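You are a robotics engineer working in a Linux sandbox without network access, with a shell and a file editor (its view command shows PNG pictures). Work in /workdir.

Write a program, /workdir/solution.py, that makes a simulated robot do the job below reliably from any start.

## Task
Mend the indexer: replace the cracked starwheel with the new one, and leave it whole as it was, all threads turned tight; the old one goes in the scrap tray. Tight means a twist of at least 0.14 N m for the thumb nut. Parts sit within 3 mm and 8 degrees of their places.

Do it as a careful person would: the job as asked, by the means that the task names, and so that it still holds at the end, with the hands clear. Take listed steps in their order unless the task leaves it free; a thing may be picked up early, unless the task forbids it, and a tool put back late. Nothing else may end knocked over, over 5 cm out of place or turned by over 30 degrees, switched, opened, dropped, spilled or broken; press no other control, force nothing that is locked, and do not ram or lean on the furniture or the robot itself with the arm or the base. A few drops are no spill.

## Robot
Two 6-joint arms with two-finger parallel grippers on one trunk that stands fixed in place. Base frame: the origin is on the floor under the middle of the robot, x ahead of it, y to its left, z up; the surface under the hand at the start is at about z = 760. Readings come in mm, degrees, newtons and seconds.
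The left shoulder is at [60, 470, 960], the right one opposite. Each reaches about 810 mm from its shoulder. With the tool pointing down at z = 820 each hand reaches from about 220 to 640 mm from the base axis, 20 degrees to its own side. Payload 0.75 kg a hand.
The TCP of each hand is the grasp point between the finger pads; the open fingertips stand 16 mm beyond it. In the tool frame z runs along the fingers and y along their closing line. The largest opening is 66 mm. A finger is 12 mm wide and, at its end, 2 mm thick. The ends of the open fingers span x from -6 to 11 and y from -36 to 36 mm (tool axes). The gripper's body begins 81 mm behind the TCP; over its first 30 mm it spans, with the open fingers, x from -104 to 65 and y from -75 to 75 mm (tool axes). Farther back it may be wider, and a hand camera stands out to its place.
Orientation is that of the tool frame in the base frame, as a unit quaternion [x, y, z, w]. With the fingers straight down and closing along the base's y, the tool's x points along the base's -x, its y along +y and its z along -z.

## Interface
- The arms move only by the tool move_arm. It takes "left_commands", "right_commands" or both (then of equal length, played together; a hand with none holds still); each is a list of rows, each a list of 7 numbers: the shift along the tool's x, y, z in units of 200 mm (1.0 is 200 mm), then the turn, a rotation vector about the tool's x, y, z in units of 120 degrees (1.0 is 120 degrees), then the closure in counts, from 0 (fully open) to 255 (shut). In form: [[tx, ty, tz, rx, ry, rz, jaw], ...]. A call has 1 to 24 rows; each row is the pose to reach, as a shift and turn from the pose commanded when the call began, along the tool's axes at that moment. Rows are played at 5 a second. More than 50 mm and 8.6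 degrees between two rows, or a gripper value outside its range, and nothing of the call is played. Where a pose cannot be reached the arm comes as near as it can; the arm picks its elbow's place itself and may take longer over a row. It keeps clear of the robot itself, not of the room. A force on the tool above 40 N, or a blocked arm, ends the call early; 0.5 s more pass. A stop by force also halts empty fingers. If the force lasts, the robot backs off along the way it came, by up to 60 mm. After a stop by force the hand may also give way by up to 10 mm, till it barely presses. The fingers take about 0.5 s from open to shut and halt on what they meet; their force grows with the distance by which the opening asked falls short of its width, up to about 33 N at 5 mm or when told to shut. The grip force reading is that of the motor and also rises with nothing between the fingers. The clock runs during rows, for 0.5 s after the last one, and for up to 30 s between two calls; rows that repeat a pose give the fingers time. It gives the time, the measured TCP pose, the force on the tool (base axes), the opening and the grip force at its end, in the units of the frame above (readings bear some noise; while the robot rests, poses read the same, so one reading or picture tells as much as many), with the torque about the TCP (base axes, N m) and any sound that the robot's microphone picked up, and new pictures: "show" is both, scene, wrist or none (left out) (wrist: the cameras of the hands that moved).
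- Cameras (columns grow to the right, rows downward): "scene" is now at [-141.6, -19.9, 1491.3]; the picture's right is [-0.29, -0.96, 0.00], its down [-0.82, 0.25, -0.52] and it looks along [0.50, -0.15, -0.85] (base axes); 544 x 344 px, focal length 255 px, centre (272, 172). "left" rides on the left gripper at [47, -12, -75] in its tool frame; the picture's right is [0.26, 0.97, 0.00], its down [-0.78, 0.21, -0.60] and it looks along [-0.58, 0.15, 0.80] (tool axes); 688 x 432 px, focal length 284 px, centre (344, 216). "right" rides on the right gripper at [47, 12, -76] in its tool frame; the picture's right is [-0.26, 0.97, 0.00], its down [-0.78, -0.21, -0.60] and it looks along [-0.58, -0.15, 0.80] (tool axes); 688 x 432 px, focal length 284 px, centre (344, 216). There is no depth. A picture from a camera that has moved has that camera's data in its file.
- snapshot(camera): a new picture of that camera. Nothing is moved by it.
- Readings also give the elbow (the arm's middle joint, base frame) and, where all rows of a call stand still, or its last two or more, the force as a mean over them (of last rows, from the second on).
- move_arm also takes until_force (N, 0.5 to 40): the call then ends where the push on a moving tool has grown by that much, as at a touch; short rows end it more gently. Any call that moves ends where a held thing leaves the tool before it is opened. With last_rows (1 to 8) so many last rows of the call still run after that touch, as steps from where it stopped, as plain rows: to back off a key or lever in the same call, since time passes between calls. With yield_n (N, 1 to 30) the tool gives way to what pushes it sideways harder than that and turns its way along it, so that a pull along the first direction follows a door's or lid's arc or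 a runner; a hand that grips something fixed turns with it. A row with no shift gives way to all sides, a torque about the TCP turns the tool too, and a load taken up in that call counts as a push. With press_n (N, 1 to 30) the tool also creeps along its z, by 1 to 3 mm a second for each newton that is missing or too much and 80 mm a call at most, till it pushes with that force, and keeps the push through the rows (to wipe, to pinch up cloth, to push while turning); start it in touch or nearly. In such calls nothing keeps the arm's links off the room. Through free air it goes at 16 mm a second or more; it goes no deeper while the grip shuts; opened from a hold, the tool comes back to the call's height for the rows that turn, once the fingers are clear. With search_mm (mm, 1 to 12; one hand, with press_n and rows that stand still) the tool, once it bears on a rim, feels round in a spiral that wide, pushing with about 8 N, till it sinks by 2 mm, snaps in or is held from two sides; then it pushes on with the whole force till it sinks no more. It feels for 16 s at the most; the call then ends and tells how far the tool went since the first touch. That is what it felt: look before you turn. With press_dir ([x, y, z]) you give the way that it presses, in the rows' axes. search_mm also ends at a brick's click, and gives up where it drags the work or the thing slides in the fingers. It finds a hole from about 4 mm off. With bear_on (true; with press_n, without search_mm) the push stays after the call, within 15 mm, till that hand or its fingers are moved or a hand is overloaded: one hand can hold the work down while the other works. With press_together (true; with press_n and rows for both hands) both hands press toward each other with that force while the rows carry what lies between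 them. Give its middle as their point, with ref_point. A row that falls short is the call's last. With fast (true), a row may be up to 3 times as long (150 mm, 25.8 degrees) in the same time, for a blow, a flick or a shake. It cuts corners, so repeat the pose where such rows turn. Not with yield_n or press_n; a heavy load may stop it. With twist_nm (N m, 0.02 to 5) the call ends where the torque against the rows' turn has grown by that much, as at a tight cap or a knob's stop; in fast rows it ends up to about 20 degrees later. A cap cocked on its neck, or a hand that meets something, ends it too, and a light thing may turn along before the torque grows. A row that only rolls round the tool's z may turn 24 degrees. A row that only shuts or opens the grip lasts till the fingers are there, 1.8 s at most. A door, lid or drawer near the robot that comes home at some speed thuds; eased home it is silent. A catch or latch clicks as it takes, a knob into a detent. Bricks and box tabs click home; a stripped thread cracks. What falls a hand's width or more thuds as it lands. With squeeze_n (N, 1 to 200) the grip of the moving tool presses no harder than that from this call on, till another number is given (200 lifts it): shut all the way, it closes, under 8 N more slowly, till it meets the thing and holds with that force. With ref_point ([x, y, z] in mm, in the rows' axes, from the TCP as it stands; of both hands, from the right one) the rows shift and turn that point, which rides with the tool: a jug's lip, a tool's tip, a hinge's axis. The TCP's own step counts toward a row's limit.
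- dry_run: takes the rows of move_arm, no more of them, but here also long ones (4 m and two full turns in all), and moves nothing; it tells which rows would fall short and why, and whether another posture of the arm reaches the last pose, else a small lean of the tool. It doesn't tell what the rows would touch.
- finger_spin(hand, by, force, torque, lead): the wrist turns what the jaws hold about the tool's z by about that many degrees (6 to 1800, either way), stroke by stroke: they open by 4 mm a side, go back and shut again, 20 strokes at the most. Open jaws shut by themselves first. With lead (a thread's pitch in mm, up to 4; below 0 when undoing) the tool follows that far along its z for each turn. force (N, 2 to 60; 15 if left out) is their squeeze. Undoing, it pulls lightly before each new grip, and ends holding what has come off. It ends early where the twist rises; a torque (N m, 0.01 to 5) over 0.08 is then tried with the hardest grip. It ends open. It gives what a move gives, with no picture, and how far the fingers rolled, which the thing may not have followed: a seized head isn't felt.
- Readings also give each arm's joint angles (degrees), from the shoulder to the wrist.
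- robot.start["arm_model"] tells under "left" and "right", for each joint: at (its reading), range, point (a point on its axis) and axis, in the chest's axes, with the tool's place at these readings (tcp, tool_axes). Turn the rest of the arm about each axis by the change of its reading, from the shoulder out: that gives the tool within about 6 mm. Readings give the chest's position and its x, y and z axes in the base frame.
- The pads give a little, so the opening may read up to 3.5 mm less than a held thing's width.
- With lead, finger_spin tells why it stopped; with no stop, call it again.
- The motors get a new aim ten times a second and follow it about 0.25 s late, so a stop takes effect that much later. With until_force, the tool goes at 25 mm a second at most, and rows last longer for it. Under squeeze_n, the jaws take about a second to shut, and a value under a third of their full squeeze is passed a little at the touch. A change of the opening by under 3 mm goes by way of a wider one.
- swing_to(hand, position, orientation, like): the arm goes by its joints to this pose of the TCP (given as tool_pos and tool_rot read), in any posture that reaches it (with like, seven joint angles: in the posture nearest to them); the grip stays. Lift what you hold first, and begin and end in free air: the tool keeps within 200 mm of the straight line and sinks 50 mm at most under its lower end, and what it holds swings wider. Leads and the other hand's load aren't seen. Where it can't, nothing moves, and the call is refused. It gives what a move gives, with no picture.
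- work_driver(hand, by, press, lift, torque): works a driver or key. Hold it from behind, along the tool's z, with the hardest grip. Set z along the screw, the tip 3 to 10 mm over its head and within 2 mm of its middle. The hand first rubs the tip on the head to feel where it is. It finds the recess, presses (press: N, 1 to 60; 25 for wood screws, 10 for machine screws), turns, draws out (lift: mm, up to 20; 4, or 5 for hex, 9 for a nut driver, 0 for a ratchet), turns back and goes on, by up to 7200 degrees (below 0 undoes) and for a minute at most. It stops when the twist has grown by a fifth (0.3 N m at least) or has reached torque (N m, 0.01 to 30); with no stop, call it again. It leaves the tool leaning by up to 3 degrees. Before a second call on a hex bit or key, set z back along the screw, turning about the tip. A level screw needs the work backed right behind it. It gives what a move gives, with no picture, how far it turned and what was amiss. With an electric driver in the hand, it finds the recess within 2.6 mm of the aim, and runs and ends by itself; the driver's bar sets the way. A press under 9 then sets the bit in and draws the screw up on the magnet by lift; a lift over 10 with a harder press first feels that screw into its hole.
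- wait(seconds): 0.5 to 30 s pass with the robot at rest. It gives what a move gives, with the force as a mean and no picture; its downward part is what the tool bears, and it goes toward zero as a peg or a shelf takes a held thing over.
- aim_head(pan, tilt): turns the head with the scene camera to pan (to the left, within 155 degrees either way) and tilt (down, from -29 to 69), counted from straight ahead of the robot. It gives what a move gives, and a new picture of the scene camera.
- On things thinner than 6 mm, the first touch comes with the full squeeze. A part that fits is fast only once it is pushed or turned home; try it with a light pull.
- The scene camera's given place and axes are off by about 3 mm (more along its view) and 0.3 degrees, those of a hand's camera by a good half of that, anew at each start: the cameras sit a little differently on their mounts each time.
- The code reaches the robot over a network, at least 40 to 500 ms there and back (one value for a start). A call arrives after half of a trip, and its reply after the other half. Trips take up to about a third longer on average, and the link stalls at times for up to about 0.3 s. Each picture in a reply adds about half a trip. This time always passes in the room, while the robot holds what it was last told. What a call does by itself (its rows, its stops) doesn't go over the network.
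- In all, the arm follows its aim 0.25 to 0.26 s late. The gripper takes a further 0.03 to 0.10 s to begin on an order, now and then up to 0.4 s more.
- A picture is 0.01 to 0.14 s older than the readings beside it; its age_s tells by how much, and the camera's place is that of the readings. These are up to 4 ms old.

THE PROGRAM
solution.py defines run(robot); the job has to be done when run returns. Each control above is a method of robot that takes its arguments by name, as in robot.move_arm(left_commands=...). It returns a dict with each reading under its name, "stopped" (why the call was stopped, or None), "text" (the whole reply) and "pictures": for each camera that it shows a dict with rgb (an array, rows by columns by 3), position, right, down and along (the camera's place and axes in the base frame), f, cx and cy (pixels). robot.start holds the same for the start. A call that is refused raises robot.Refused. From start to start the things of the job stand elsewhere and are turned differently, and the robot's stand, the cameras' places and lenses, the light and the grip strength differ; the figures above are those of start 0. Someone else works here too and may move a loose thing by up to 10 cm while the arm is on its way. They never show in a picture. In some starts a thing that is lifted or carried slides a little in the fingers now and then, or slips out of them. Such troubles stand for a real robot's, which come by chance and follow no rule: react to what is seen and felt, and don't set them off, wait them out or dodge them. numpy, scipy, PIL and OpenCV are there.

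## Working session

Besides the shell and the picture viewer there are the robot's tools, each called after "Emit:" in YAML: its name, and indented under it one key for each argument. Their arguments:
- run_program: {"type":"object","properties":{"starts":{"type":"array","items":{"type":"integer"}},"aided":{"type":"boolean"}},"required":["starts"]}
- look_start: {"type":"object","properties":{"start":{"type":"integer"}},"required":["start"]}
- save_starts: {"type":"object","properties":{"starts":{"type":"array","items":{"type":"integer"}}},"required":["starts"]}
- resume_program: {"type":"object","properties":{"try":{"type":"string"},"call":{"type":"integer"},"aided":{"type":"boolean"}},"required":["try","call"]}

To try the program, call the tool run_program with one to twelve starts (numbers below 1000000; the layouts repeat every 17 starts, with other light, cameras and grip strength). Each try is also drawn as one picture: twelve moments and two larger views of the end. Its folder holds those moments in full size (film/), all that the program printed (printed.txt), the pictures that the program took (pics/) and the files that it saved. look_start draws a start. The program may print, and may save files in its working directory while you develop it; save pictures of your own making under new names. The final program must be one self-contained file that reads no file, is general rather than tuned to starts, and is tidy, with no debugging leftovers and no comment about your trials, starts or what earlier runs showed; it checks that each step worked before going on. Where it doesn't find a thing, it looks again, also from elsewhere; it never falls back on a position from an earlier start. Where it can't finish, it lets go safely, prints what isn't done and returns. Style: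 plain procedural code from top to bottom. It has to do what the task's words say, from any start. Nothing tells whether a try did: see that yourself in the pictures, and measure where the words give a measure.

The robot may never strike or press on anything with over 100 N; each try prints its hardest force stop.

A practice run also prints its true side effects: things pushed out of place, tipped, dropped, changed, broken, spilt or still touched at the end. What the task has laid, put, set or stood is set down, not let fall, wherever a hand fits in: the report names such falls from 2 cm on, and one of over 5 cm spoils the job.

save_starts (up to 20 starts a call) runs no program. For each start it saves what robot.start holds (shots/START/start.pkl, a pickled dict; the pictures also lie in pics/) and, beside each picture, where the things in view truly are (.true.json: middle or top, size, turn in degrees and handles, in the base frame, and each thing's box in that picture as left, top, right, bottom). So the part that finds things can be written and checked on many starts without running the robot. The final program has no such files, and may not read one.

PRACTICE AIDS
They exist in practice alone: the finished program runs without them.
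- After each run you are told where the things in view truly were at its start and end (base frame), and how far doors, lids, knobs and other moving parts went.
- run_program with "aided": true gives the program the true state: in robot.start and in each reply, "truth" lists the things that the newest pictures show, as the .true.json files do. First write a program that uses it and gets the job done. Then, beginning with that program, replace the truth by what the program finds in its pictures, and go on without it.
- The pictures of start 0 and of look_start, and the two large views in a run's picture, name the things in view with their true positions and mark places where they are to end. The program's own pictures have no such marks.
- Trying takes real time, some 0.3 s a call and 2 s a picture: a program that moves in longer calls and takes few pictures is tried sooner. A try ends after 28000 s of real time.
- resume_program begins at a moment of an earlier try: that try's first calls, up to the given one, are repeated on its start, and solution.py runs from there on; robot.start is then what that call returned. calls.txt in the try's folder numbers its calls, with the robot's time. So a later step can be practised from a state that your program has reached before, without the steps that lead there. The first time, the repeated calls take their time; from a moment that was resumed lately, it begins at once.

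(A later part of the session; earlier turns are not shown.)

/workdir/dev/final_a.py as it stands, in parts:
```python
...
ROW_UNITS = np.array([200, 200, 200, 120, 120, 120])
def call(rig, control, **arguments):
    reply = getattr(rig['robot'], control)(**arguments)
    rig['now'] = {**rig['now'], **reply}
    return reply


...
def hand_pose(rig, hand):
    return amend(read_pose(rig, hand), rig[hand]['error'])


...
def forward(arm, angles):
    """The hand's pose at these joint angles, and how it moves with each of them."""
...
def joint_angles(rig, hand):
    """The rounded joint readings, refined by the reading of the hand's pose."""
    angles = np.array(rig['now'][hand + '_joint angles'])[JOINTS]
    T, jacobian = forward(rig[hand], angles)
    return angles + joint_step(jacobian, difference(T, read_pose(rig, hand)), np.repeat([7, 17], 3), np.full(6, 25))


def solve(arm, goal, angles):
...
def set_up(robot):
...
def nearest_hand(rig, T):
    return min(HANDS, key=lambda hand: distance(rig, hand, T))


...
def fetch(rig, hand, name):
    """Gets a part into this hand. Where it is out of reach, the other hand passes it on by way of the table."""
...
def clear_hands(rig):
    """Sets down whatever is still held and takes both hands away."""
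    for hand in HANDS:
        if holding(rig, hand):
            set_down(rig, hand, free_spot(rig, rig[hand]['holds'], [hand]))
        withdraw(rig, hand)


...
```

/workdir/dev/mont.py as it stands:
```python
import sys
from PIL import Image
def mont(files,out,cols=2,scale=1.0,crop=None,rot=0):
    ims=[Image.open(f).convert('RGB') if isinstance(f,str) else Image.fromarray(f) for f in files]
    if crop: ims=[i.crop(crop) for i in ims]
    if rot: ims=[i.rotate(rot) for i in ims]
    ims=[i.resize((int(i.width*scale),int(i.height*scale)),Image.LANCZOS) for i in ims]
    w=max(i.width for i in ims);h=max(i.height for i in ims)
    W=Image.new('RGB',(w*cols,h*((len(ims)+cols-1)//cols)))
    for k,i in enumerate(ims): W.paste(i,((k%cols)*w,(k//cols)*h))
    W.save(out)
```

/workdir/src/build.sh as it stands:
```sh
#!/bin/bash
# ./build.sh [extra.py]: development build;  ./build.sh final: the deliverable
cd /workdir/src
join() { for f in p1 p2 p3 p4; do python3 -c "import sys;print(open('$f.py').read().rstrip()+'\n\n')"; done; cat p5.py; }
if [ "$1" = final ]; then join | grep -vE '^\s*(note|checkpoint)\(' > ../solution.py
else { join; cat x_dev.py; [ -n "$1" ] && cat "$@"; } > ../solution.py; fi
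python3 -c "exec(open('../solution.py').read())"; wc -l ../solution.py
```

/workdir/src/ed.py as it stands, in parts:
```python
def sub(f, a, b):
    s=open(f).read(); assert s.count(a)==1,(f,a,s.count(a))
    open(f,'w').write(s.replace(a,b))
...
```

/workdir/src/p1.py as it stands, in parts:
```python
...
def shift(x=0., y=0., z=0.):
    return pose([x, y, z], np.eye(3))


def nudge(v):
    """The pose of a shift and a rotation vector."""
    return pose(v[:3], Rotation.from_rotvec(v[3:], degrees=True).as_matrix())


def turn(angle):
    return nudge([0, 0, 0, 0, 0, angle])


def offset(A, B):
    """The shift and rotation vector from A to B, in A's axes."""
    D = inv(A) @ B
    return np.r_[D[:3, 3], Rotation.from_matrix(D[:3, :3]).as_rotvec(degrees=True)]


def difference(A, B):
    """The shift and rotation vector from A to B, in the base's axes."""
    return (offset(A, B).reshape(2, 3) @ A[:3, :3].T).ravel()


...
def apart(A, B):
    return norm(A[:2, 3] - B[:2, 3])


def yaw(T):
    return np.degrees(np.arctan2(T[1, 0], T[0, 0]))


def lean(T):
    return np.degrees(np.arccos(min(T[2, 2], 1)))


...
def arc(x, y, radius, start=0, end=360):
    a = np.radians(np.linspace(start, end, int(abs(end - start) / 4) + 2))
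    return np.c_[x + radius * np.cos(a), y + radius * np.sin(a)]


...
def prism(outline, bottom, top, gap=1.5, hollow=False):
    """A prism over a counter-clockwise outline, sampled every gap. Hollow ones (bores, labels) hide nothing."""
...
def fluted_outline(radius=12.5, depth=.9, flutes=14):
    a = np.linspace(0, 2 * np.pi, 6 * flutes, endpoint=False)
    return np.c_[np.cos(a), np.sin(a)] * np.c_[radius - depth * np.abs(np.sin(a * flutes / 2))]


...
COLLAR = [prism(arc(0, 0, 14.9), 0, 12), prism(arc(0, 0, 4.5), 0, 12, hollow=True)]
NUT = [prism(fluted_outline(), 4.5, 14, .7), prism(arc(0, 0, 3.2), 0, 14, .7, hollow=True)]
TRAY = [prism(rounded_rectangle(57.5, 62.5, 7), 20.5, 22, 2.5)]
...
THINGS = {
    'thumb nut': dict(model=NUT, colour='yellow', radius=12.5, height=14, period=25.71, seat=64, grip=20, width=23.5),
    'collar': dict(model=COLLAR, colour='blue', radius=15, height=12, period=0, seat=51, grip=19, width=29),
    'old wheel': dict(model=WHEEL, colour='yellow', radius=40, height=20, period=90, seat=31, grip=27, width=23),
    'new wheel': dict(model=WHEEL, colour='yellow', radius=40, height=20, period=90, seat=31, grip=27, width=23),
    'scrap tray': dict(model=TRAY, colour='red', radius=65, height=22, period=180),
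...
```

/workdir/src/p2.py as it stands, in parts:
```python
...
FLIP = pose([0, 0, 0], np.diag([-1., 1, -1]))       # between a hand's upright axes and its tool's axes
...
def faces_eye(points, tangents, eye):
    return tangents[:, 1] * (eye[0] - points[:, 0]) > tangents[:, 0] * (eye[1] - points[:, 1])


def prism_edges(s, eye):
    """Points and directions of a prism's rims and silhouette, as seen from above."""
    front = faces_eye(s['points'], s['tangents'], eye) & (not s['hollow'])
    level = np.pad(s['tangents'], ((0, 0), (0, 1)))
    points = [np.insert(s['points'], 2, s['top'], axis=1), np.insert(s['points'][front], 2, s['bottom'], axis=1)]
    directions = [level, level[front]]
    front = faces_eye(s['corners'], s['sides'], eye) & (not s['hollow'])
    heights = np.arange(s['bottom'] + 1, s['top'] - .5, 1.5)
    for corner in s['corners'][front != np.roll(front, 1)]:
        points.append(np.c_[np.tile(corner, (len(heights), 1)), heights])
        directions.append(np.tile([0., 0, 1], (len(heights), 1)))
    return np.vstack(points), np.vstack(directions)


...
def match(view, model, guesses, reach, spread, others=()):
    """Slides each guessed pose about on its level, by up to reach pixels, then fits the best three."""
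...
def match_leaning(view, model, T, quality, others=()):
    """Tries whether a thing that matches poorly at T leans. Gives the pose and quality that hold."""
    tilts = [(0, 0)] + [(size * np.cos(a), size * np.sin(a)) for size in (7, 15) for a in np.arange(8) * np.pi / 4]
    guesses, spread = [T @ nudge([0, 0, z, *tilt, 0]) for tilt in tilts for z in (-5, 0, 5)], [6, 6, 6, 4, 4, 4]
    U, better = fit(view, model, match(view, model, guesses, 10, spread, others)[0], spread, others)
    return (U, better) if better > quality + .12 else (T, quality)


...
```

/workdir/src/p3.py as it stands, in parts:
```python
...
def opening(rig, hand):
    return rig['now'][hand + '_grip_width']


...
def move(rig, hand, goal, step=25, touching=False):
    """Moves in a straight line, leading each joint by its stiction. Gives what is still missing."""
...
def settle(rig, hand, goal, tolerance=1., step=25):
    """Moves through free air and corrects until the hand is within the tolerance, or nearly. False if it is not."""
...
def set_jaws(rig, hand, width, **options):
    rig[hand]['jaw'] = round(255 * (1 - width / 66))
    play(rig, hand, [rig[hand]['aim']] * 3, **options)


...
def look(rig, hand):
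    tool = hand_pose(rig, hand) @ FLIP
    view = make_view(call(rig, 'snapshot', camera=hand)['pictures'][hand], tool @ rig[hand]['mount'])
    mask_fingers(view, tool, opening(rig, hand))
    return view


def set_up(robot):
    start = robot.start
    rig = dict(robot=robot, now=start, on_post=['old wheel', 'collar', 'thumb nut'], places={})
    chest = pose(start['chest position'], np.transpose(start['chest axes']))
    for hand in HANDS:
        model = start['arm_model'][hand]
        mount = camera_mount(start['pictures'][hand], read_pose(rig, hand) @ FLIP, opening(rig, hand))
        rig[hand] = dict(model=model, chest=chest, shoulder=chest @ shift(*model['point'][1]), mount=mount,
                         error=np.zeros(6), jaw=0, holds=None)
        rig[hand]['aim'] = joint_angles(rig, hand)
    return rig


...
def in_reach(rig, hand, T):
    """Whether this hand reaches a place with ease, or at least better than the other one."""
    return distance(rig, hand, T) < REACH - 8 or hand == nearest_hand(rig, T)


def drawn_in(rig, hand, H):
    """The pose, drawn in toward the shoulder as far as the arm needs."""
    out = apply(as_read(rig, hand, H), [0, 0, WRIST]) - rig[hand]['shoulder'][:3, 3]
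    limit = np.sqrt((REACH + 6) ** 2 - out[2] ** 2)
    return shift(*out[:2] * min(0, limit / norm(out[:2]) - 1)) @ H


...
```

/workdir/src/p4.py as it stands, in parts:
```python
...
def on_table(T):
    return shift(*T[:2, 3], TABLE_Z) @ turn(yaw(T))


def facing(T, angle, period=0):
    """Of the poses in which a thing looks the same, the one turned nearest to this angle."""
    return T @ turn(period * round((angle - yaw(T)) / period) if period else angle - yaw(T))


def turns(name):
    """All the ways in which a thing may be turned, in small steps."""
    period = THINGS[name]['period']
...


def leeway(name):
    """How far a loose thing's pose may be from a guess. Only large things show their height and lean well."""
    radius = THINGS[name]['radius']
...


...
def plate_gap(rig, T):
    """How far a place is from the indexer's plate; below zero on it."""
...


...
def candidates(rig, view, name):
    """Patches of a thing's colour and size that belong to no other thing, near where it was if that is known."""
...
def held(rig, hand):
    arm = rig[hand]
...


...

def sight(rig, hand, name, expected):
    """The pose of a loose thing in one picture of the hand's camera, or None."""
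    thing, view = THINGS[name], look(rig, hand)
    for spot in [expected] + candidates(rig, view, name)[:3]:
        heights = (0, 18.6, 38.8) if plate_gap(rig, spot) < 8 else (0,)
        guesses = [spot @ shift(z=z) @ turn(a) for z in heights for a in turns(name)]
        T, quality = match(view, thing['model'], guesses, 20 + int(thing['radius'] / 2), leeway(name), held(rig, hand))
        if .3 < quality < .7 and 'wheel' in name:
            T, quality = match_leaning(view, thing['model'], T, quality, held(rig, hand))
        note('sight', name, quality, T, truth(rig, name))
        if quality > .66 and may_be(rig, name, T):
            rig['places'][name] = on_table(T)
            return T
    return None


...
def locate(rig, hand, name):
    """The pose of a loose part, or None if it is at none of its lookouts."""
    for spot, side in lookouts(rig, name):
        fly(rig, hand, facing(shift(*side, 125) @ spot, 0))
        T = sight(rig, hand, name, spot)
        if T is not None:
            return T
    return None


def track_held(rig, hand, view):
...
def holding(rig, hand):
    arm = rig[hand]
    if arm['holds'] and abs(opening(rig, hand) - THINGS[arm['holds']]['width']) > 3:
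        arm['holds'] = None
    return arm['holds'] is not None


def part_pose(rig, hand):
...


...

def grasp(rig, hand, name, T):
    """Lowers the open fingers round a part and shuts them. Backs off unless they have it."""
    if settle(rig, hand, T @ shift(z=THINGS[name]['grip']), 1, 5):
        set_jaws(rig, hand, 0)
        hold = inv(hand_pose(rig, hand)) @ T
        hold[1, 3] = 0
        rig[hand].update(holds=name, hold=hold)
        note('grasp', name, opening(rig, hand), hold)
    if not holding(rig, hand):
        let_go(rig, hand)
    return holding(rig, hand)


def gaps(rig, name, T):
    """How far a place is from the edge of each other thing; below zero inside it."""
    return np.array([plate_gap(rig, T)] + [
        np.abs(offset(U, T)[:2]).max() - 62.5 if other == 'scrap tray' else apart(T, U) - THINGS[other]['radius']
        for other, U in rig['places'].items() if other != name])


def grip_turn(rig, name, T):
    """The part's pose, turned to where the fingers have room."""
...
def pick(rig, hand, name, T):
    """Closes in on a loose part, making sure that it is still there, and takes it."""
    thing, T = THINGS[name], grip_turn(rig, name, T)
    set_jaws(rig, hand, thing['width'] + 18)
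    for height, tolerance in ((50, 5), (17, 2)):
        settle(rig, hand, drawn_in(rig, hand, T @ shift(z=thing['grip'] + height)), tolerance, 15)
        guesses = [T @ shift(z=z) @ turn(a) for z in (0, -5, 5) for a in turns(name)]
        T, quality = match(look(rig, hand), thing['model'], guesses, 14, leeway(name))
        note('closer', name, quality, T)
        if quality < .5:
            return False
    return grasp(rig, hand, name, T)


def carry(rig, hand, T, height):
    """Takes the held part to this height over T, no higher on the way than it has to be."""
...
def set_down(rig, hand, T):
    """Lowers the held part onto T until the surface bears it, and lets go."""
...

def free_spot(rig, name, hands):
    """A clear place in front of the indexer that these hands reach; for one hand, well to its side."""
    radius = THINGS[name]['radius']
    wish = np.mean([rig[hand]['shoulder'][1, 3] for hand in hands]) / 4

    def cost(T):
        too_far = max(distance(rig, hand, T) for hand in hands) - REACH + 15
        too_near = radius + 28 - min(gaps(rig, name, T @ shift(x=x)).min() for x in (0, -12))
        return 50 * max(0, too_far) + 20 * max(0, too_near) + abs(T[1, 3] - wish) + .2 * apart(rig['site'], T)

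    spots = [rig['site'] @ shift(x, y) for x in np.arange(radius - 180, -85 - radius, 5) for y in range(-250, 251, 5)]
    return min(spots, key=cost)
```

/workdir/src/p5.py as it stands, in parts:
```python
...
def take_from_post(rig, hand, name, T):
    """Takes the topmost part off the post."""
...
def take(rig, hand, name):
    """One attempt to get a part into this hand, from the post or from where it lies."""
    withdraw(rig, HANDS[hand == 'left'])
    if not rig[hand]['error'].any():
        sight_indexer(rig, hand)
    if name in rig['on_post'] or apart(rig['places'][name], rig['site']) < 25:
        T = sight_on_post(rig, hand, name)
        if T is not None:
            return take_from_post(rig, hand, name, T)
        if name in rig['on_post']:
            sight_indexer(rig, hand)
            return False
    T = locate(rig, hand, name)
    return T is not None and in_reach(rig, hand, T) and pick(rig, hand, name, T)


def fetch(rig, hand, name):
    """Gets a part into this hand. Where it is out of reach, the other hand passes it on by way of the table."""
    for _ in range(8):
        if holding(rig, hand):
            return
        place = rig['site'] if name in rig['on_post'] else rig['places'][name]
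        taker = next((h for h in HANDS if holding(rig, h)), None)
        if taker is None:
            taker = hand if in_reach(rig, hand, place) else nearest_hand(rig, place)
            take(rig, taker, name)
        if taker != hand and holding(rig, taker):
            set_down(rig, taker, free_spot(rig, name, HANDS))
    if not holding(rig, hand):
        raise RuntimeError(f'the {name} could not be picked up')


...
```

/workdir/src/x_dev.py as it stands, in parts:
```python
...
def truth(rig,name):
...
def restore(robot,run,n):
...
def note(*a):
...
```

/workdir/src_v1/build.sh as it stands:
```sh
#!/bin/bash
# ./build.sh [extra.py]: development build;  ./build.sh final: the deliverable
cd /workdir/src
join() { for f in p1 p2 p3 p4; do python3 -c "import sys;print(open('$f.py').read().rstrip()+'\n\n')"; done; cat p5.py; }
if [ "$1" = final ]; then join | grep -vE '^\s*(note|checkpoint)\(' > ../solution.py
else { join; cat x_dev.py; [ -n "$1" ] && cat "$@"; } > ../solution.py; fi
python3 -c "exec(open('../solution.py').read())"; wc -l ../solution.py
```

```bash
cd /workdir; cat src/x_common.py src/x_lib.py src/x7.py; python3 - <<'E'
import pickle,numpy as np
np.set_printoptions(precision=2,suppress=True)
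start,log=pickle.load(open('runs/025_start209/log.pkl','rb'))
for h in ('left','right'):
    m=start['arm_model'][h]
    for k in m: print(h,k,np.array(m[k]).tolist())
E
cat dev/ov.py; cat dev/sm.py | head -40
```

```text
import pickle, os, sys
np.set_printoptions(precision=1,suppress=True,linewidth=200)
TN={'thumb nut':'thumb nut','collar':'thrust collar','old wheel':'cracked starwheel','new wheel':'new starwheel'}
def truth(rig,name):
    for t in rig['now'].get('truth',[]):
        if t['name']==TN.get(name,name) and 'size' in t and 'centre' in t: return (t['centre'][0],t['centre'][1],t['foot_top_z'][0]-760,t['yaw'],t['tilt'])
class Logged:
    def __init__(s,robot,n=0): s.robot=robot; s.log=[]; s.start=robot.start; s.Refused=robot.Refused; s.n=n
    def __getattr__(s,name):
        if name.startswith('__'): raise AttributeError(name)
        def f(**kw):
            r=getattr(s.robot,name)(**kw); s.log.append((name,kw,r)); s.n+=1
            if r.get('stopped'): print('      STOP',s.n,r['stopped'])
            if r.get('sound'): print('      SOUND',s.n,r['sound'])
            return r
        return f
def checkpoint(rig,tag):
    n=rig['robot'].n
    pickle.dump({k:v for k,v in rig.items() if k!='robot'},open(f'ck{n}.pkl','wb')); print('CHECKPOINT',tag,n,rig['now']['time'])
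def restore(robot,run,n):
    rig=pickle.load(open(f'/workdir/runs/{run}/ck{n}.pkl','rb')); rig['robot']=robot; robot.n=n
    return rig
VERBOSE=True
def traced(f):
    def g(rig,hand,*a,**k):
        e=f(rig,hand,*a,**k)
        if VERBOSE: print('     ',rig['robot'].n,f.__name__,hand[0],hand_pose(rig,hand)[:3,3],e,rig['now'][hand+'_contact_force'],opening(rig,hand))
        return e
    return g
move=traced(move); trim=traced(trim)
def run(robot):
    L=Logged(robot)
    try: main(L)
    finally: pickle.dump((robot.start,L.log),open('log.pkl','wb'))
def note(*a):
    def f(x):
        if isinstance(x,np.ndarray) and x.shape==(4,4): return str(offset(np.eye(4),x))
        if isinstance(x,(float,np.floating)): return '%.2f'%x
        return str(x)
    print(' ',*map(f,a))
def level(rig,hand): return offset(rig[hand]['site'],part_pose(rig,hand))
def wiggle(rig,hand,radius,twist):
    arm=rig[hand]; aim=arm['aim']; jac=forward(arm,aim)[1]
    aims=[]
    for k in range(1,24):
        a=k*np.pi/4; r=radius*min(1,k/14,(24-k)/2)
        aims.append(aim+np.r_[0,0,0,np.linalg.solve(jac[:2,3:5],[r*np.cos(a),r*np.sin(a)]),twist*np.sin(k*np.pi/6)*min(1,k/12)])
    play(rig,hand,aims+[aim])
def down(rig,hand,height,step=2.5):
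    site=rig[hand]['site']
    move(rig,hand,shift(*site[:3,2]*(height-level(rig,hand)[2]))@hand_pose(rig,hand),step,touching=True)
def show(rig,hand,tag): note(tag,level(rig,hand),rig['now'][hand+'_contact_force'],rig['now'][hand+'_wrist_torque'],truth(rig,rig[hand]['holds']))
def pass_ledge(rig,h,ledge,twist=0,radius=3.5):
    for k in range(4):
        down(rig,h,ledge-5.5); show(rig,h,f'down {ledge}')
        if level(rig,h)[2]<ledge-2.5: return True
        wiggle(rig,h,radius,twist); show(rig,h,'wiggled')
        if level(rig,h)[2]<ledge-2.5: return True
    return False
def aim_post(rig,h,err=np.eye(4)):
    arm=rig[h]
    for k in range(3):
        settle(rig,h,arm['site']@shift(z=STUD_TOP+6)@err@inv(arm['hold']),.8,6); track(rig,h); show(rig,h,'AIM')
        if norm(level(rig,h)[:2])<1.2: break
def watch(rig,h,tag,n=4):
    out=[hand_pose(rig,h)[2,3]]; q=[joint_angles(rig,h)[1:3]]; t=[rig['now']['time']]
    for _ in range(n):
        call(rig,'wait',seconds=.5); out.append(hand_pose(rig,h)[2,3]); q.append(joint_angles(rig,h)[1:3]); t.append(rig['now']['time'])
    print(tag,np.array(out),'q2',np.array(q)[:,0].round(2).tolist(),'q3',np.array(q)[:,1].round(2).tolist(),'lead',(rig[h]['aim']-joint_angles(rig,h))[1:3].round(2).tolist(),'t %.1f'%(t[-1]-t[0]))
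def main(robot):
    rig=restore(robot,'022_start110',153); h='right'
    fly(rig,h,rig['site']@shift(-10,0,115)); set_jaws(rig,h,44); watch(rig,h,'fly')
    for z in (84,70,84,70):
        goal=rig['site']@shift(z=z)
        move(rig,h,goal,5); watch(rig,h,f'move {z+760}')
        for k in range(2):
            trim(rig,h,goal); watch(rig,h,'  trim')
left at [32.58, 8.24, 0.0, 81.78, -0.04, 91.34, 32.32]
left range [[-175.0, 175.0], [-104.0, 70.0], [0.0, 0.0], [2.0, 178.0], [-175.0, 175.0], [-105.0, 126.0], [-175.0, 175.0]]
left point [[60.0, 470.0, -48.0], [60.0, 470.0, 0.0], [60.0, 470.0, 0.0], [145.9, 415.1, 288.4], [314.4, 307.4, 288.3], [398.7, 253.6, 288.3], [396.6, 255.0, 183.6]]
left axis [[0.0, 0.0, -1.0], [0.5385, 0.8426, 0.0], [0.0, 0.0, 0.0], [0.5385, 0.8426, 0.0], [-0.8426, 0.5385, 0.0003], [0.5385, 0.8426, 0.0007], [0.0196, -0.0133, 0.9997]]
left slides [False, False, False, False, False, False, False]
left tcp [394.8, 256.2, 88.6]
left tool_axes [[-0.9998, 0.0036, 0.0188], [0.0039, 0.9999, 0.0132], [-0.0188, 0.0133, -0.9997]]
right at [61.43, 22.04, 0.0, 62.21, 0.0, 97.06, 61.08]
right range [[-175.0, 175.0], [-104.0, 70.0], [0.0, 0.0], [2.0, 178.0], [-175.0, 175.0], [-105.0, 126.0], [-175.0, 175.0]]
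right point [[60.0, -470.0, -48.1], [60.0, -470.0, 0.0], [60.0, -470.0, 0.0], [140.2, -322.7, 255.7], [235.4, -147.9, 275.8], [283.0, -60.5, 285.8], [281.9, -62.6, 181.1]]
right axis [[0.0, 0.0, 1.0], [-0.8782, 0.4783, 0.0], [0.0, 0.0, 0.0], [-0.8782, 0.4783, 0.0], [0.4759, 0.8738, 0.1003], [-0.8782, 0.4783, 0.0], [-0.0109, -0.02, -0.9997]]
right slides [False, False, False, False, False, False, False]
right tcp [280.9, -64.5, 86.1]
right tool_axes [[-0.9999, -0.0052, 0.0102], [-0.0054, 0.9998, -0.02], [-0.0101, -0.02, -0.9997]]
import pickle,sys
sys.path.insert(0,'/workdir/dev')
from mont import mont
exec(open('/workdir/src/p1.py').read()+open('/workdir/src/p2.py').read()+open('/workdir/src/p3.py').read())
np.set_printoptions(precision=1,suppress=True,linewidth=200)
def views(run,start=None):
    """(call index, hand, view, hand pose, reading) for each snapshot of a run"""
    st,L=pickle.load(open(f'/workdir/runs/{run}/log.pkl','rb'))
    s0=st if 'arm_model' in st and st.get('time',0)==0 else pickle.load(open('/workdir/shots/%s/start.pkl'%(start or run.split('start')[1]),'rb'))
    class R: pass
    R.start=s0; rig=set_up(R); rig['now']={**s0,**st}; out=[]
    for i,(n,kw,r) in enumerate(L):
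        rig['now']={**rig['now'],**r}
        if n=='snapshot' and kw['camera']!='scene':
            h=kw['camera']; tool=hand_pose(rig,h)@FLIP; v=make_view(r['pictures'][h],tool@rig[h]['mount']); mask_fingers(v,tool,opening(rig,h))
            out.append((i+1,h,v,hand_pose(rig,h),rig['now']))
    return out
def overlay(view,items,s=1):
    img=cv2.resize(view['rgb'],None,fx=s,fy=s,interpolation=cv2.INTER_CUBIC)
    for (m,T),col in zip(items,[(0,255,0),(255,0,255),(0,255,255),(255,0,0)]):
        P,D=visible_edges(view,m,T,[(a,b) for a,b in items if a is not m]); px=project(view,apply(T,P))
        for u,v in (px[in_sight(view,px)]+.5)*s-.5: cv2.circle(img,(int(round(u)),int(round(v))),1 if s>1.5 else 0,col,-1)
    return img
import sys,re,pickle,numpy as np
for d in sys.argv[1:]:
    L=[l.split() for l in open(d+'/notes.txt') if l.strip() and l.split()[0].isdigit() and len(l.split())>1]
    def q(*key):
        out=[]
        for l in L:
            if tuple(l[1:1+len(key)])==key:
                out.append(float(next(x for x in l[1+len(key):] if re.fullmatch(r'-?\d+\.\d\d',x))))
        return out
    m=lambda *k:'%.2f/%d'%(min(q(*k),default=0),len(q(*k)))
    tight=[l for l in L if l[1]=='tighten']
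    st,log=pickle.load(open(d+'/log.pkl','rb'))
    F=max(np.linalg.norm(r[h+'_contact_force']) for _,_,r in log for h in('left','right') if h+'_contact_force' in r)
    cnt=lambda k:sum(l[1]==k for l in L)
    print(d.split('_')[-1],'surv',m('survey','indexer'),'idx',m('indexer'),'site',m('site'),'post',m('on','post'),'sight',m('sight'),'closer',m('closer'),'held',m('held'),'lev',cnt('level'),'aim',cnt('aim'),'undo',cnt('undo'),'do',cnt('do'),'tight',len(tight),tight[-1][2:4] if tight else '','F%.0f'%F)
```

```bash
cd /workdir; cat > dev/ho.py <<'E'
exec(open('/workdir/dev/ov.py').read())
st,L=pickle.load(open('/workdir/runs/025_start209/log.pkl','rb'))
class R: start=st
rig=set_up(R)
def path(hand,goals):
    arm=rig[hand]; a=joint_angles(rig,hand); lo=a.copy(); hi=a.copy()
    for g in goals:
        s=forward(arm,a)[0]; w=offset(s,g); worst=0
        n=int(max(norm(w[:3])/25,norm(w[3:])/6.5))+1
        for k in range(1,n+1):
            b=solve(arm,s@nudge(w*k/n),a); worst=max(worst,np.abs(b-a).max()); a=b; lo=np.minimum(lo,a); hi=np.maximum(hi,a)
        print('  ',hand,a,'step',round(worst,1),'miss',np.abs(difference(forward(arm,a)[0],g)).max().round(2))
for px in (290,340):
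  for giver,side in (('left',1),('right',-1)):
    taker='right' if side>0 else 'left'
    M=shift(px,0,925); G=M@nudge([0,0,0,-90*side,0,0]); print(px,giver)
    path(giver,[M,G@shift(z=12)])
    for a in (90,-90):
        T=G@nudge([0,0,0,180,0,0])@turn(a)
        print('   camera side',(-T[:3,0]).round())
        x,y=rig[taker]['shoulder'][:2,3]
        path(taker,[shift(x+170,.72*y,980),T@shift(z=80),T@shift(z=12),M@shift(y=-60*side)])
E
python3 dev/ho.py
```

```text
290 left
   left [63.9 36.5 61.4  0.  82.2 63.9] step 4.3 miss 0.0
   left [ 48.3  30.4 121.1 134.6  69.2 -70.2] step 19.9 miss 0.0
   camera side [-0.  0. -1.]
   right [ 37.7 -25.4 130.3   0.   75.2  37.7] step 8.9 miss 0.0
   right [  39.5   26.1  131.8  127.4   76.1 -162.7] step 34.3 miss 0.0
   right [  48.3   30.3  121.3  134.6   69.2 -160.2] step 3.8 miss 0.0
   right [60.7 25.1 80.7  0.  74.2 60.6] step 107.6 miss 0.0
   camera side [-0. -0.  1.]
   right [ 37.7 -25.4 130.3   0.   75.2  37.7] step 8.9 miss 0.0
   right [ 39.5  26.2 131.8 127.4  76.2  17.3] step 8.3 miss 0.0
   right [ 48.3  30.3 121.3 134.6  69.3  19.7] step 3.8 miss 0.0
   right [60.7 25.1 80.7  0.  74.2 60.6] step 8.4 miss 0.0
290 right
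   right [63.9 36.4 61.6  0.  82.1 63.9] step 3.0 miss 0.0
   right [ 48.3  30.3 121.3 134.5  69.2 -70.2] step 19.8 miss 0.0
   camera side [-0.  0.  1.]
   left [ 37.7 -25.4 130.2   0.   75.2  37.7] step 7.5 miss 0.0
   left [ 39.6  26.2 131.7 127.5  76.2  17.3] step 8.3 miss 0.0
   left [ 48.3  30.4 121.2 134.7  69.2  19.7] step 3.8 miss 0.0
   left [60.7 25.2 80.5  0.  74.3 60.7] step 8.4 miss 0.0
   camera side [-0. -0. -1.]
   left [ 37.7 -25.4 130.2   0.   75.2  37.7] step 7.5 miss 0.0
   left [  39.6   26.2  131.7  127.5   76.1 -162.7] step 34.5 miss 0.0
   left [  48.3   30.4  121.1  134.6   69.1 -160.2] step 3.8 miss 0.0
   left [60.7 25.2 80.5  0.  74.3 60.7] step 107.7 miss 0.0
340 left
   left [59.2 42.9 50.   0.  87.2 59.2] step 6.2 miss 0.0
   left [ 42.7  33.9 112.8 127.6  68.2 -64.3] step 16.3 miss 0.0
   camera side [-0.  0. -1.]
   right [ 37.7 -25.4 130.3   0.   75.2  37.7] step 8.9 miss 0.0
   right [  34.1   29.6  122.9  121.    75.  -156.8] step 29.4 miss 0.01
   right [  42.6   33.8  113.   127.6   68.2 -154.3] step 3.6 miss 0.0
   right [55.6 30.4 71.9  0.  77.7 55.6] step 52.6 miss 0.0
   camera side [-0. -0.  1.]
   right [ 37.7 -25.4 130.3   0.   75.2  37.7] step 8.9 miss 0.0
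   right [ 34.1  29.7 122.9 121.1  75.1  23.2] step 7.9 miss 0.0
   right [ 42.6  33.9 113.  127.7  68.3  25.6] step 3.6 miss 0.0
   right [55.6 30.4 71.9  0.  77.7 55.6] step 7.9 miss 0.0
340 right
   right [59.2 42.7 50.2  0.  87.1 59.1] step 4.1 miss 0.0
   right [ 42.6  33.8 113.  127.6  68.3 -64.3] step 16.3 miss 0.0
   camera side [-0.  0.  1.]
   left [ 37.7 -25.4 130.2   0.   75.2  37.7] step 7.5 miss 0.0
   left [ 34.2  29.7 122.8 121.1  75.   23.2] step 7.9 miss 0.0
   left [ 42.7  33.9 112.9 127.7  68.2  25.6] step 3.6 miss 0.0
   left [55.7 30.5 71.7  0.  77.8 55.6] step 7.9 miss 0.0
   camera side [-0. -0. -1.]
   left [ 37.7 -25.4 130.2   0.   75.2  37.7] step 7.5 miss 0.0
   left [  34.2   29.7  122.8  121.1   74.9 -156.8] step 29.5 miss 0.01
   left [  42.7   33.9  112.9  127.6   68.1 -154.3] step 3.6 miss 0.0
   left [55.7 30.5 71.7  0.  77.8 55.6] step 52.7 miss 0.0
```

```bash
cd /workdir; rm -rf src_v2; cp -r src src_v2; cd src; python3 - <<'E'
from ed import sub, between
sub('p1.py','''def offset(A, B):''','''def tilt(angle):
    """A turn that leans the z axis toward x."""
    return nudge([0, 0, 0, 0, angle, 0])


def offset(A, B):''')
sub('p1.py','''    return np.degrees(np.arccos(min(T[2, 2], 1)))''','''    return np.degrees(np.arccos(np.clip(T[2, 2], -1, 1)))''')
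sub('p1.py','''NUT = [prism(fluted_outline(), 4.5, 14, .7), prism(arc(0, 0, 3.2), 0, 14, .7, hollow=True)]''',
'''NUT = [prism(fluted_outline(), 4.5, 14, .7), prism(arc(0, 0, 6), 0, 4.5, .7),
       prism(arc(0, 0, 3.2), 0, 14, .7, hollow=True)]''')
sub('p2.py','''    """Points and directions of a prism's rims and silhouette, as seen from above."""
    front = faces_eye(s['points'], s['tangents'], eye) & (not s['hollow'])
    level = np.pad(s['tangents'], ((0, 0), (0, 1)))
    points = [np.insert(s['points'], 2, s['top'], axis=1), np.insert(s['points'][front], 2, s['bottom'], axis=1)]
    directions = [level, level[front]]
''','''    """Points and directions of a prism's rims and silhouette, as far as they face the eye."""
    front = faces_eye(s['points'], s['tangents'], eye) & (not s['hollow'])
    rims = (front | (eye[2] > s['top']), s['top']), (front | (eye[2] < s['bottom']), s['bottom'])
    points = [np.insert(s['points'][seen], 2, z, axis=1) for seen, z in rims]
    directions = [np.insert(s['tangents'][seen], 2, 0, axis=1) for seen, _ in rims]
''')
sub('p3.py','''places={})''','''places={}, fallen=set())''')

sub('p4.py','''def sight(rig, hand, name, expected):
    """The pose of a loose thing in one picture of the hand's camera, or None."""
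    thing, view = THINGS[name], look(rig, hand)
    for spot in [expected] + candidates(rig, view, name)[:3]:
        heights = (0, 18.6, 38.8) if plate_gap(rig, spot) < 8 else (0,)
        guesses = [spot @ shift(z=z) @ turn(a) for z in heights for a in turns(name)]
        T, quality = match(view, thing['model'], guesses, 20 + int(thing['radius'] / 2), leeway(name), held(rig, hand))
        if .3 < quality < .7 and 'wheel' in name:
            T, quality = match_leaning(view, thing['model'], T, quality, held(rig, hand))
''','''def middle(name):
    """From the pose of the nut or the collar to the middle of its rim."""
    return shift(z=THINGS[name]['height'] - 5)


def match_fallen(view, name, spots, slopes):
    """Matches the nut or the collar at one of these spots, tipped over any way by one of these angles."""
    thing, guesses = THINGS[name], []
    for slope in slopes:
        sin, cos = np.abs(tilt(slope)[::2, 2])
        for heading in np.linspace(0, 360, int(3 + 15 * sin), endpoint=False):
            lying = shift(z=thing['radius'] * sin + 5 * cos) @ turn(heading) @ tilt(slope) @ inv(middle(name))
            guesses += [spot @ lying for spot in spots]
    T = match(view, thing['model'], guesses, 26, [5, 5, 5, 5, 5, 5])[0]
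    return match(view, thing['model'], [T @ turn(a) for a in turns(name)], 2, [3, 3, 3, 3, 3, 5])


def sight(rig, hand, name, expected):
    """The pose of a loose thing in one picture of the hand's camera, or None."""
    thing, view = THINGS[name], look(rig, hand)
    for spot in [expected] + candidates(rig, view, name)[:3]:
        spots = [spot @ shift(z=z) for z in ((0, 18.6, 38.8) if plate_gap(rig, spot) < 8 else (0,))]
        guesses = [S @ turn(a) for S in spots for a in turns(name)]
        T, quality = match(view, thing['model'], guesses, 20 + int(thing['radius'] / 2), leeway(name), held(rig, hand))
        if .3 < quality < .7 and 'wheel' in name:
            T, quality = match_leaning(view, thing['model'], T, quality, held(rig, hand))
        if name in rig['fallen']:
            for slopes, margin in (([180], 0), (range(30, 151, 20), .05)):
                U, other = match_fallen(view, name, spots, slopes)
                note('   fallen', quality, other, lean(U), U)
                T, quality = (U, other) if other > quality + margin else (T, quality)
''')
sub('p4.py','''        T = sight(rig, hand, name, spot)
        if T is not None:
''','''        T = sight(rig, hand, name, spot)
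        if T is not None and name in rig['fallen']:
            move(rig, hand, drawn_in(rig, hand, shift(*T[:3, 3] + [0, 0, 65])), 15)
            T = sight(rig, hand, name, rig['places'][name])
        if T is not None:
''')
sub('p4.py','''> 3:
        arm['holds'] = None
''','''> 3:
        rig['fallen'] |= {arm['holds']} & {'thumb nut', 'collar'}
        arm['holds'] = None
''')
sub('p4.py','''def grasp(rig, hand, name, T):
    """Lowers the open fingers round a part and shuts them. Backs off unless they have it."""
    if settle(rig, hand, T @ shift(z=THINGS[name]['grip']), 1, 5):
''','''def turning_spot(rig, hand, name):
    """A place with room to tilt the hand to the left and to the right."""
    return facing(free_spot(rig, name, [hand], 30), -90 if hand == 'left' else 90)


def grip_pose(rig, hand, name, T):
    """The hand's pose for a part: along its axis if it is upright, else across its rim."""
    if lean(T) < 20:
        return T @ shift(z=THINGS[name]['grip'])
    centre, spot = shift(*(T @ middle(name))[:3, 3]), turning_spot(rig, hand, name)
    if lean(T) < 160:
        return facing(centre @ turn(yaw(T @ tilt(-90))), yaw(spot) / 4, 180) @ shift(3, 0, 11)
    if apart(T, spot) < 25:
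        return facing(centre, yaw(spot)) @ tilt(30) @ shift(3, 0, 16)
    return grip_turn(rig, name, centre) @ shift(z=15)


def grasp(rig, hand, name, T):
    """Lowers the open fingers round a part and shuts them. Backs off unless they have it."""
    if settle(rig, hand, grip_pose(rig, hand, name, T), 1, 5):
''')
sub('p4.py','''    return np.array([plate_gap(rig, T)] + [
''','''    return np.array([plate_gap(rig, T), apart(T, rig['site']) - 40, apart(T, rig['site'] @ shift(y=-56)) - 28] + [
''')
sub('p4.py','''    thing, T = THINGS[name], grip_turn(rig, name, T)
''','''    thing, T = THINGS[name], grip_turn(rig, name, T) if lean(T) < 20 else T
''')
sub('p4.py','''drawn_in(rig, hand, T @ shift(z=thing['grip'] + height)), tolerance, 15)
        guesses = [T @ shift(z=z) @ turn(a) for z''','''drawn_in(rig, hand, grip_pose(rig, hand, name, T) @ shift(z=height)), tolerance, 15)
        guesses = [shift(z=z) @ T @ turn(a) for z''')
sub('p4.py','''def free_spot(rig, name, hands):
    """A clear place in front of the indexer that these hands reach; for one hand, well to its side."""
    radius = THINGS[name]['radius']
''','''def tip_upright(rig, hand):
    """Sets down a part that is held askew with the hand tilted, so that it tips toward upright."""
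    arm, name = rig[hand], rig[hand]['holds']
    slope = np.degrees(np.arctan2(*arm['hold'][:3:2, 2]))
    centre, spot = shift(*(arm['hold'] @ middle(name))[:3, 3]), turning_spot(rig, hand, name)
    arm['hold'] = centre @ shift(z=-THINGS[name]['radius'])
    if carry(rig, hand, spot, 42):
        if abs(slope) < 160:
            arm['hold'] = centre @ tilt(np.clip(slope, -33, 48)) @ shift(z=-THINGS[name]['radius'])
        note('tip', slope)
        set_down(rig, hand, spot)


def free_spot(rig, name, hands, room=0):
    """A clear place in front of the indexer that these hands reach; for one hand, well to its side."""
    radius = THINGS[name]['radius'] + room
''')
sub('p5.py','''    if not rig[hand]['error'].any():
''','''    if opening(rig, hand) < 30:
        set_jaws(rig, hand, 45)
    if not rig[hand]['error'].any():
''')
sub('p5.py','''            return take_from_post(rig, hand, name, T)
''','''            return take_from_post(rig, hand, name, T)
''')
sub('p5.py','''    return T is not None and in_reach(rig, hand, T) and pick(rig, hand, name, T)
''','''    if T is not None and in_reach(rig, hand, T) and pick(rig, hand, name, T) and lean(rig[hand]['hold']) > 20:
        tip_upright(rig, hand)
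    return holding(rig, hand)
''')
sub('p5.py','''    for _ in range(8):
        if holding(rig, hand):''','''    for _ in range(12):
        if holding(rig, hand):''')
E
cat x6.py; grep CHECK ../runs/025_start209/notes.txt ../runs/025_start208/notes.txt; python3 - <<'E'
import pickle
st,L=pickle.load(open('/workdir/runs/025_start209/log.pkl','rb'))
print([t for t in L[106][2]['truth'] if t['name']=='thumb nut'])
E
```

```text
def show(rig,h,tag): note(tag,offset(rig['site'],part_pose(rig,h)),rig['now'][h+'_contact_force'],truth(rig,rig[h]['holds']),'t',rig['now']['time'])
def main(robot):
    rig=restore(robot,'017_start4',289); h='right'; arm=rig[h]
    for dx,dy in((0,0),(2,0),(0,2),(-2,0),(0,-2),(1.5,1.5),(-1.5,-1.5),(1.5,-1.5),(-1.5,1.5),(0,0),(0,0),(0,0)):
        settle(rig,h,rig['site']@shift(0,0,STUD_TOP+6)@inv(arm['hold']),.8,6); track(rig,h)
        site=rig['site']; rig['site']=site@shift(dx,dy)
        settle(rig,h,rig['site']@shift(0,0,STUD_TOP+6)@inv(arm['hold']),.8,6); show(rig,h,f'AIM {dx} {dy}')
        print('RESULT',pass_ledge(rig,h,STUD_TOP,3.5,0)); rig['site']=site
        along_post(rig,h,STUD_TOP+12,4)
../runs/025_start209/notes.txt:129 CHECKPOINT taking off the thumb nut 129 246.10
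../runs/025_start209/notes.txt:150 CHECKPOINT taking off the collar 150 283.90
../runs/025_start209/notes.txt:178 CHECKPOINT putting the cracked starwheel in the scrap tray 178 332.10
../runs/025_start209/notes.txt:239 CHECKPOINT fitting the new starwheel 239 460.60
../runs/025_start209/notes.txt:263 CHECKPOINT fitting the collar 263 505.20
../runs/025_start209/notes.txt:386 CHECKPOINT screwing the thumb nut tight 386 754.50
../runs/025_start208/notes.txt:128 CHECKPOINT taking off the thumb nut 128 186.50
../runs/025_start208/notes.txt:153 CHECKPOINT taking off the collar 153 218.70
../runs/025_start208/notes.txt:218 CHECKPOINT putting the cracked starwheel in the scrap tray 218 302.50
../runs/025_start208/notes.txt:253 CHECKPOINT fitting the new starwheel 253 369.40
../runs/025_start208/notes.txt:277 CHECKPOINT fitting the collar 277 405.30
../runs/025_start208/notes.txt:421 CHECKPOINT screwing the thumb nut tight 421 614.30
[{'name': 'thumb nut', 'centre': [368.0, 77.0, 797.0], 'size': [25.0, 25.0, 14.0], 'yaw': -73.0, 'tilt': 84, 'foot_top_z': [780.0, 814.0]}]
```

```bash
cd /workdir/src; cat > x8.py <<'E'
import json
CFG=dict(run='025_start209',n=263,count=14,seed=1,wild=.5)
try: CFG.update(json.load(open('/workdir/dev/cfg.json')))
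except FileNotFoundError: pass
play0=play; HOOK=[None]
def play(rig,hand,aims,**o):
    if HOOK[0] is None: return play0(rig,hand,aims,**o)
    arm=rig[hand]; i=int(HOOK[0]*len(aims)); HOOK[0]=None
    start=forward(arm,arm['aim'])[0]@FLIP; aims=aims[:i+4]; aims=aims+aims[-1:]*(i+6-len(aims))
    rows=[[*(offset(start,forward(arm,a)[0]@FLIP)/ROW_UNITS).tolist(),100 if i<=k<i+3 else 255] for k,a in enumerate(aims)]
    r=call(rig,'move_arm',**{hand+'_commands':rows}); arm['aim']=joint_angles(rig,hand) if r['stopped'] else aims[-1]
    call(rig,'wait',seconds=1.5)
    return False
def main(robot):
    rig=restore(robot,CFG['run'],CFG['n']); rig.setdefault('fallen',set()); rng=np.random.default_rng(CFG['seed'])
    name=CFG.get('name','thumb nut'); h=nearest_hand(rig,rig['site'])
    for k in range(CFG['count']):
        n0=robot.n
        try: fetch(rig,h,name)
        except RuntimeError as e:
            print('FAILED',k,e,robot.n); return
        if k: print('   recovered in',robot.n-n0,'calls; tilt now',truth(rig,name)[4:],flush=True)
        T=on_table(part_pose(rig,h)); arm=rig[h]
        if rng.random()<CFG['wild']:
            S=facing(free_spot(rig,name,[h],20),0)
            carry(rig,h,S@shift(x=30),70)
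            move(rig,h,S@shift(x=35,z=90)@turn(rng.uniform(-40,40))@tilt(-rng.uniform(40,60)))
            HOOK[0]=0; move(rig,h,hand_pose(rig,h))
        else:
            S=facing(rig['site']@shift(-100,0),0) if apart(T,rig['site'])<80 else T
            carry(rig,h,S,89)
            if holding(rig,h):
                HOOK[0]=rng.uniform(0,.8); move(rig,h,rig['site']@shift(z=89)@inv(arm['hold']),20)
        HOOK[0]=None
        rig['places'][name]=on_table(part_pose(rig,h)); holding(rig,h)
        t=truth(rig,name); print(k,'call',robot.n,'dropped at',offset(rig['site'],hand_pose(rig,h))[:3],'landed',(np.array(t[:2])-rig['site'][:2,3],t[2:]) if t else None,flush=True)
    fetch(rig,h,name); set_down(rig,h,free_spot(rig,name,[h])); clear_hands(rig)
E
echo '{}' > ../dev/cfg.json; ./build.sh x8.py
```

```text
1355 ../solution.py
```

Emit:
resume_program:
  try: "025_start209"
  call: 263
  aided: true

```text
start 209: the program ran to its end; ended at 884 s after 210 calls; force stops 0; side effects: none; picture: runs/026_start209/film.png
truly, at the start (base frame, mm): new starwheel middle [332.0, -176.0, 770.0], turned 133.0 degrees; thrust collar middle [410.0, 62.0, 817.0], turned -90.0 degrees; thumb nut middle [410.0, 62.0, 831.0], turned -90.0 degrees; cracked starwheel middle [410.0, 62.0, 801.0], turned -90.0 degrees; scrap tray top [320.0, 220.0, 764.0], turned -90.0 degrees; indexer leaflet middle [499.0, 359.0, 893.0], turned -90.0 degrees; driver disc middle [412.0, 5.0, 794.0], turned to 0.0 degrees (shut 0.0, open 360.0); scrap tray middle [320.0, 220.0, 771.0], turned -90.0 degrees
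truly, at the end (base frame, mm): new starwheel middle [410.0, 62.0, 801.0], turned -179.0 degrees; thrust collar middle [410.0, 62.0, 817.0], turned -90.0 degrees; thumb nut middle [287.0, 123.0, 767.0], turned 140.0 degrees; cracked starwheel middle [322.0, 216.0, 774.0], turned -90.0 degrees; scrap tray top [320.0, 221.0, 764.0], turned -90.0 degrees; driver disc middle [412.0, 5.0, 794.0], turned to -1.2 degrees (shut 0.0, open 360.0); scrap tray middle [320.0, 221.0, 771.0], turned -90.0 degrees; indexer leaflet middle [499.0, 359.0, 893.0], turned -90.0 degrees
truly, parts that move: driver disc turns from 0 (shut) to 360 (open) degrees: 0 at the start, -1.2 to 0 on the way, -1.2 at the end
0 call 277 dropped at [ -0.6  -0.7 105.2] landed (array([-123.,   38.]), (0.0, -44.0, 180))
   recovered in 21 calls; tilt now (180,)
1 call 303 dropped at [-97.8  25.   90.7] landed (array([-121.,   71.]), (0.0, 144.0, 0))
   recovered in 14 calls; tilt now (2,)
2 call 322 dropped at [-97.   24.8  90.5] landed (array([-126.,   62.]), (0.0, 140.0, 180))
FAILED 3 the thumb nut could not be picked up 473
```

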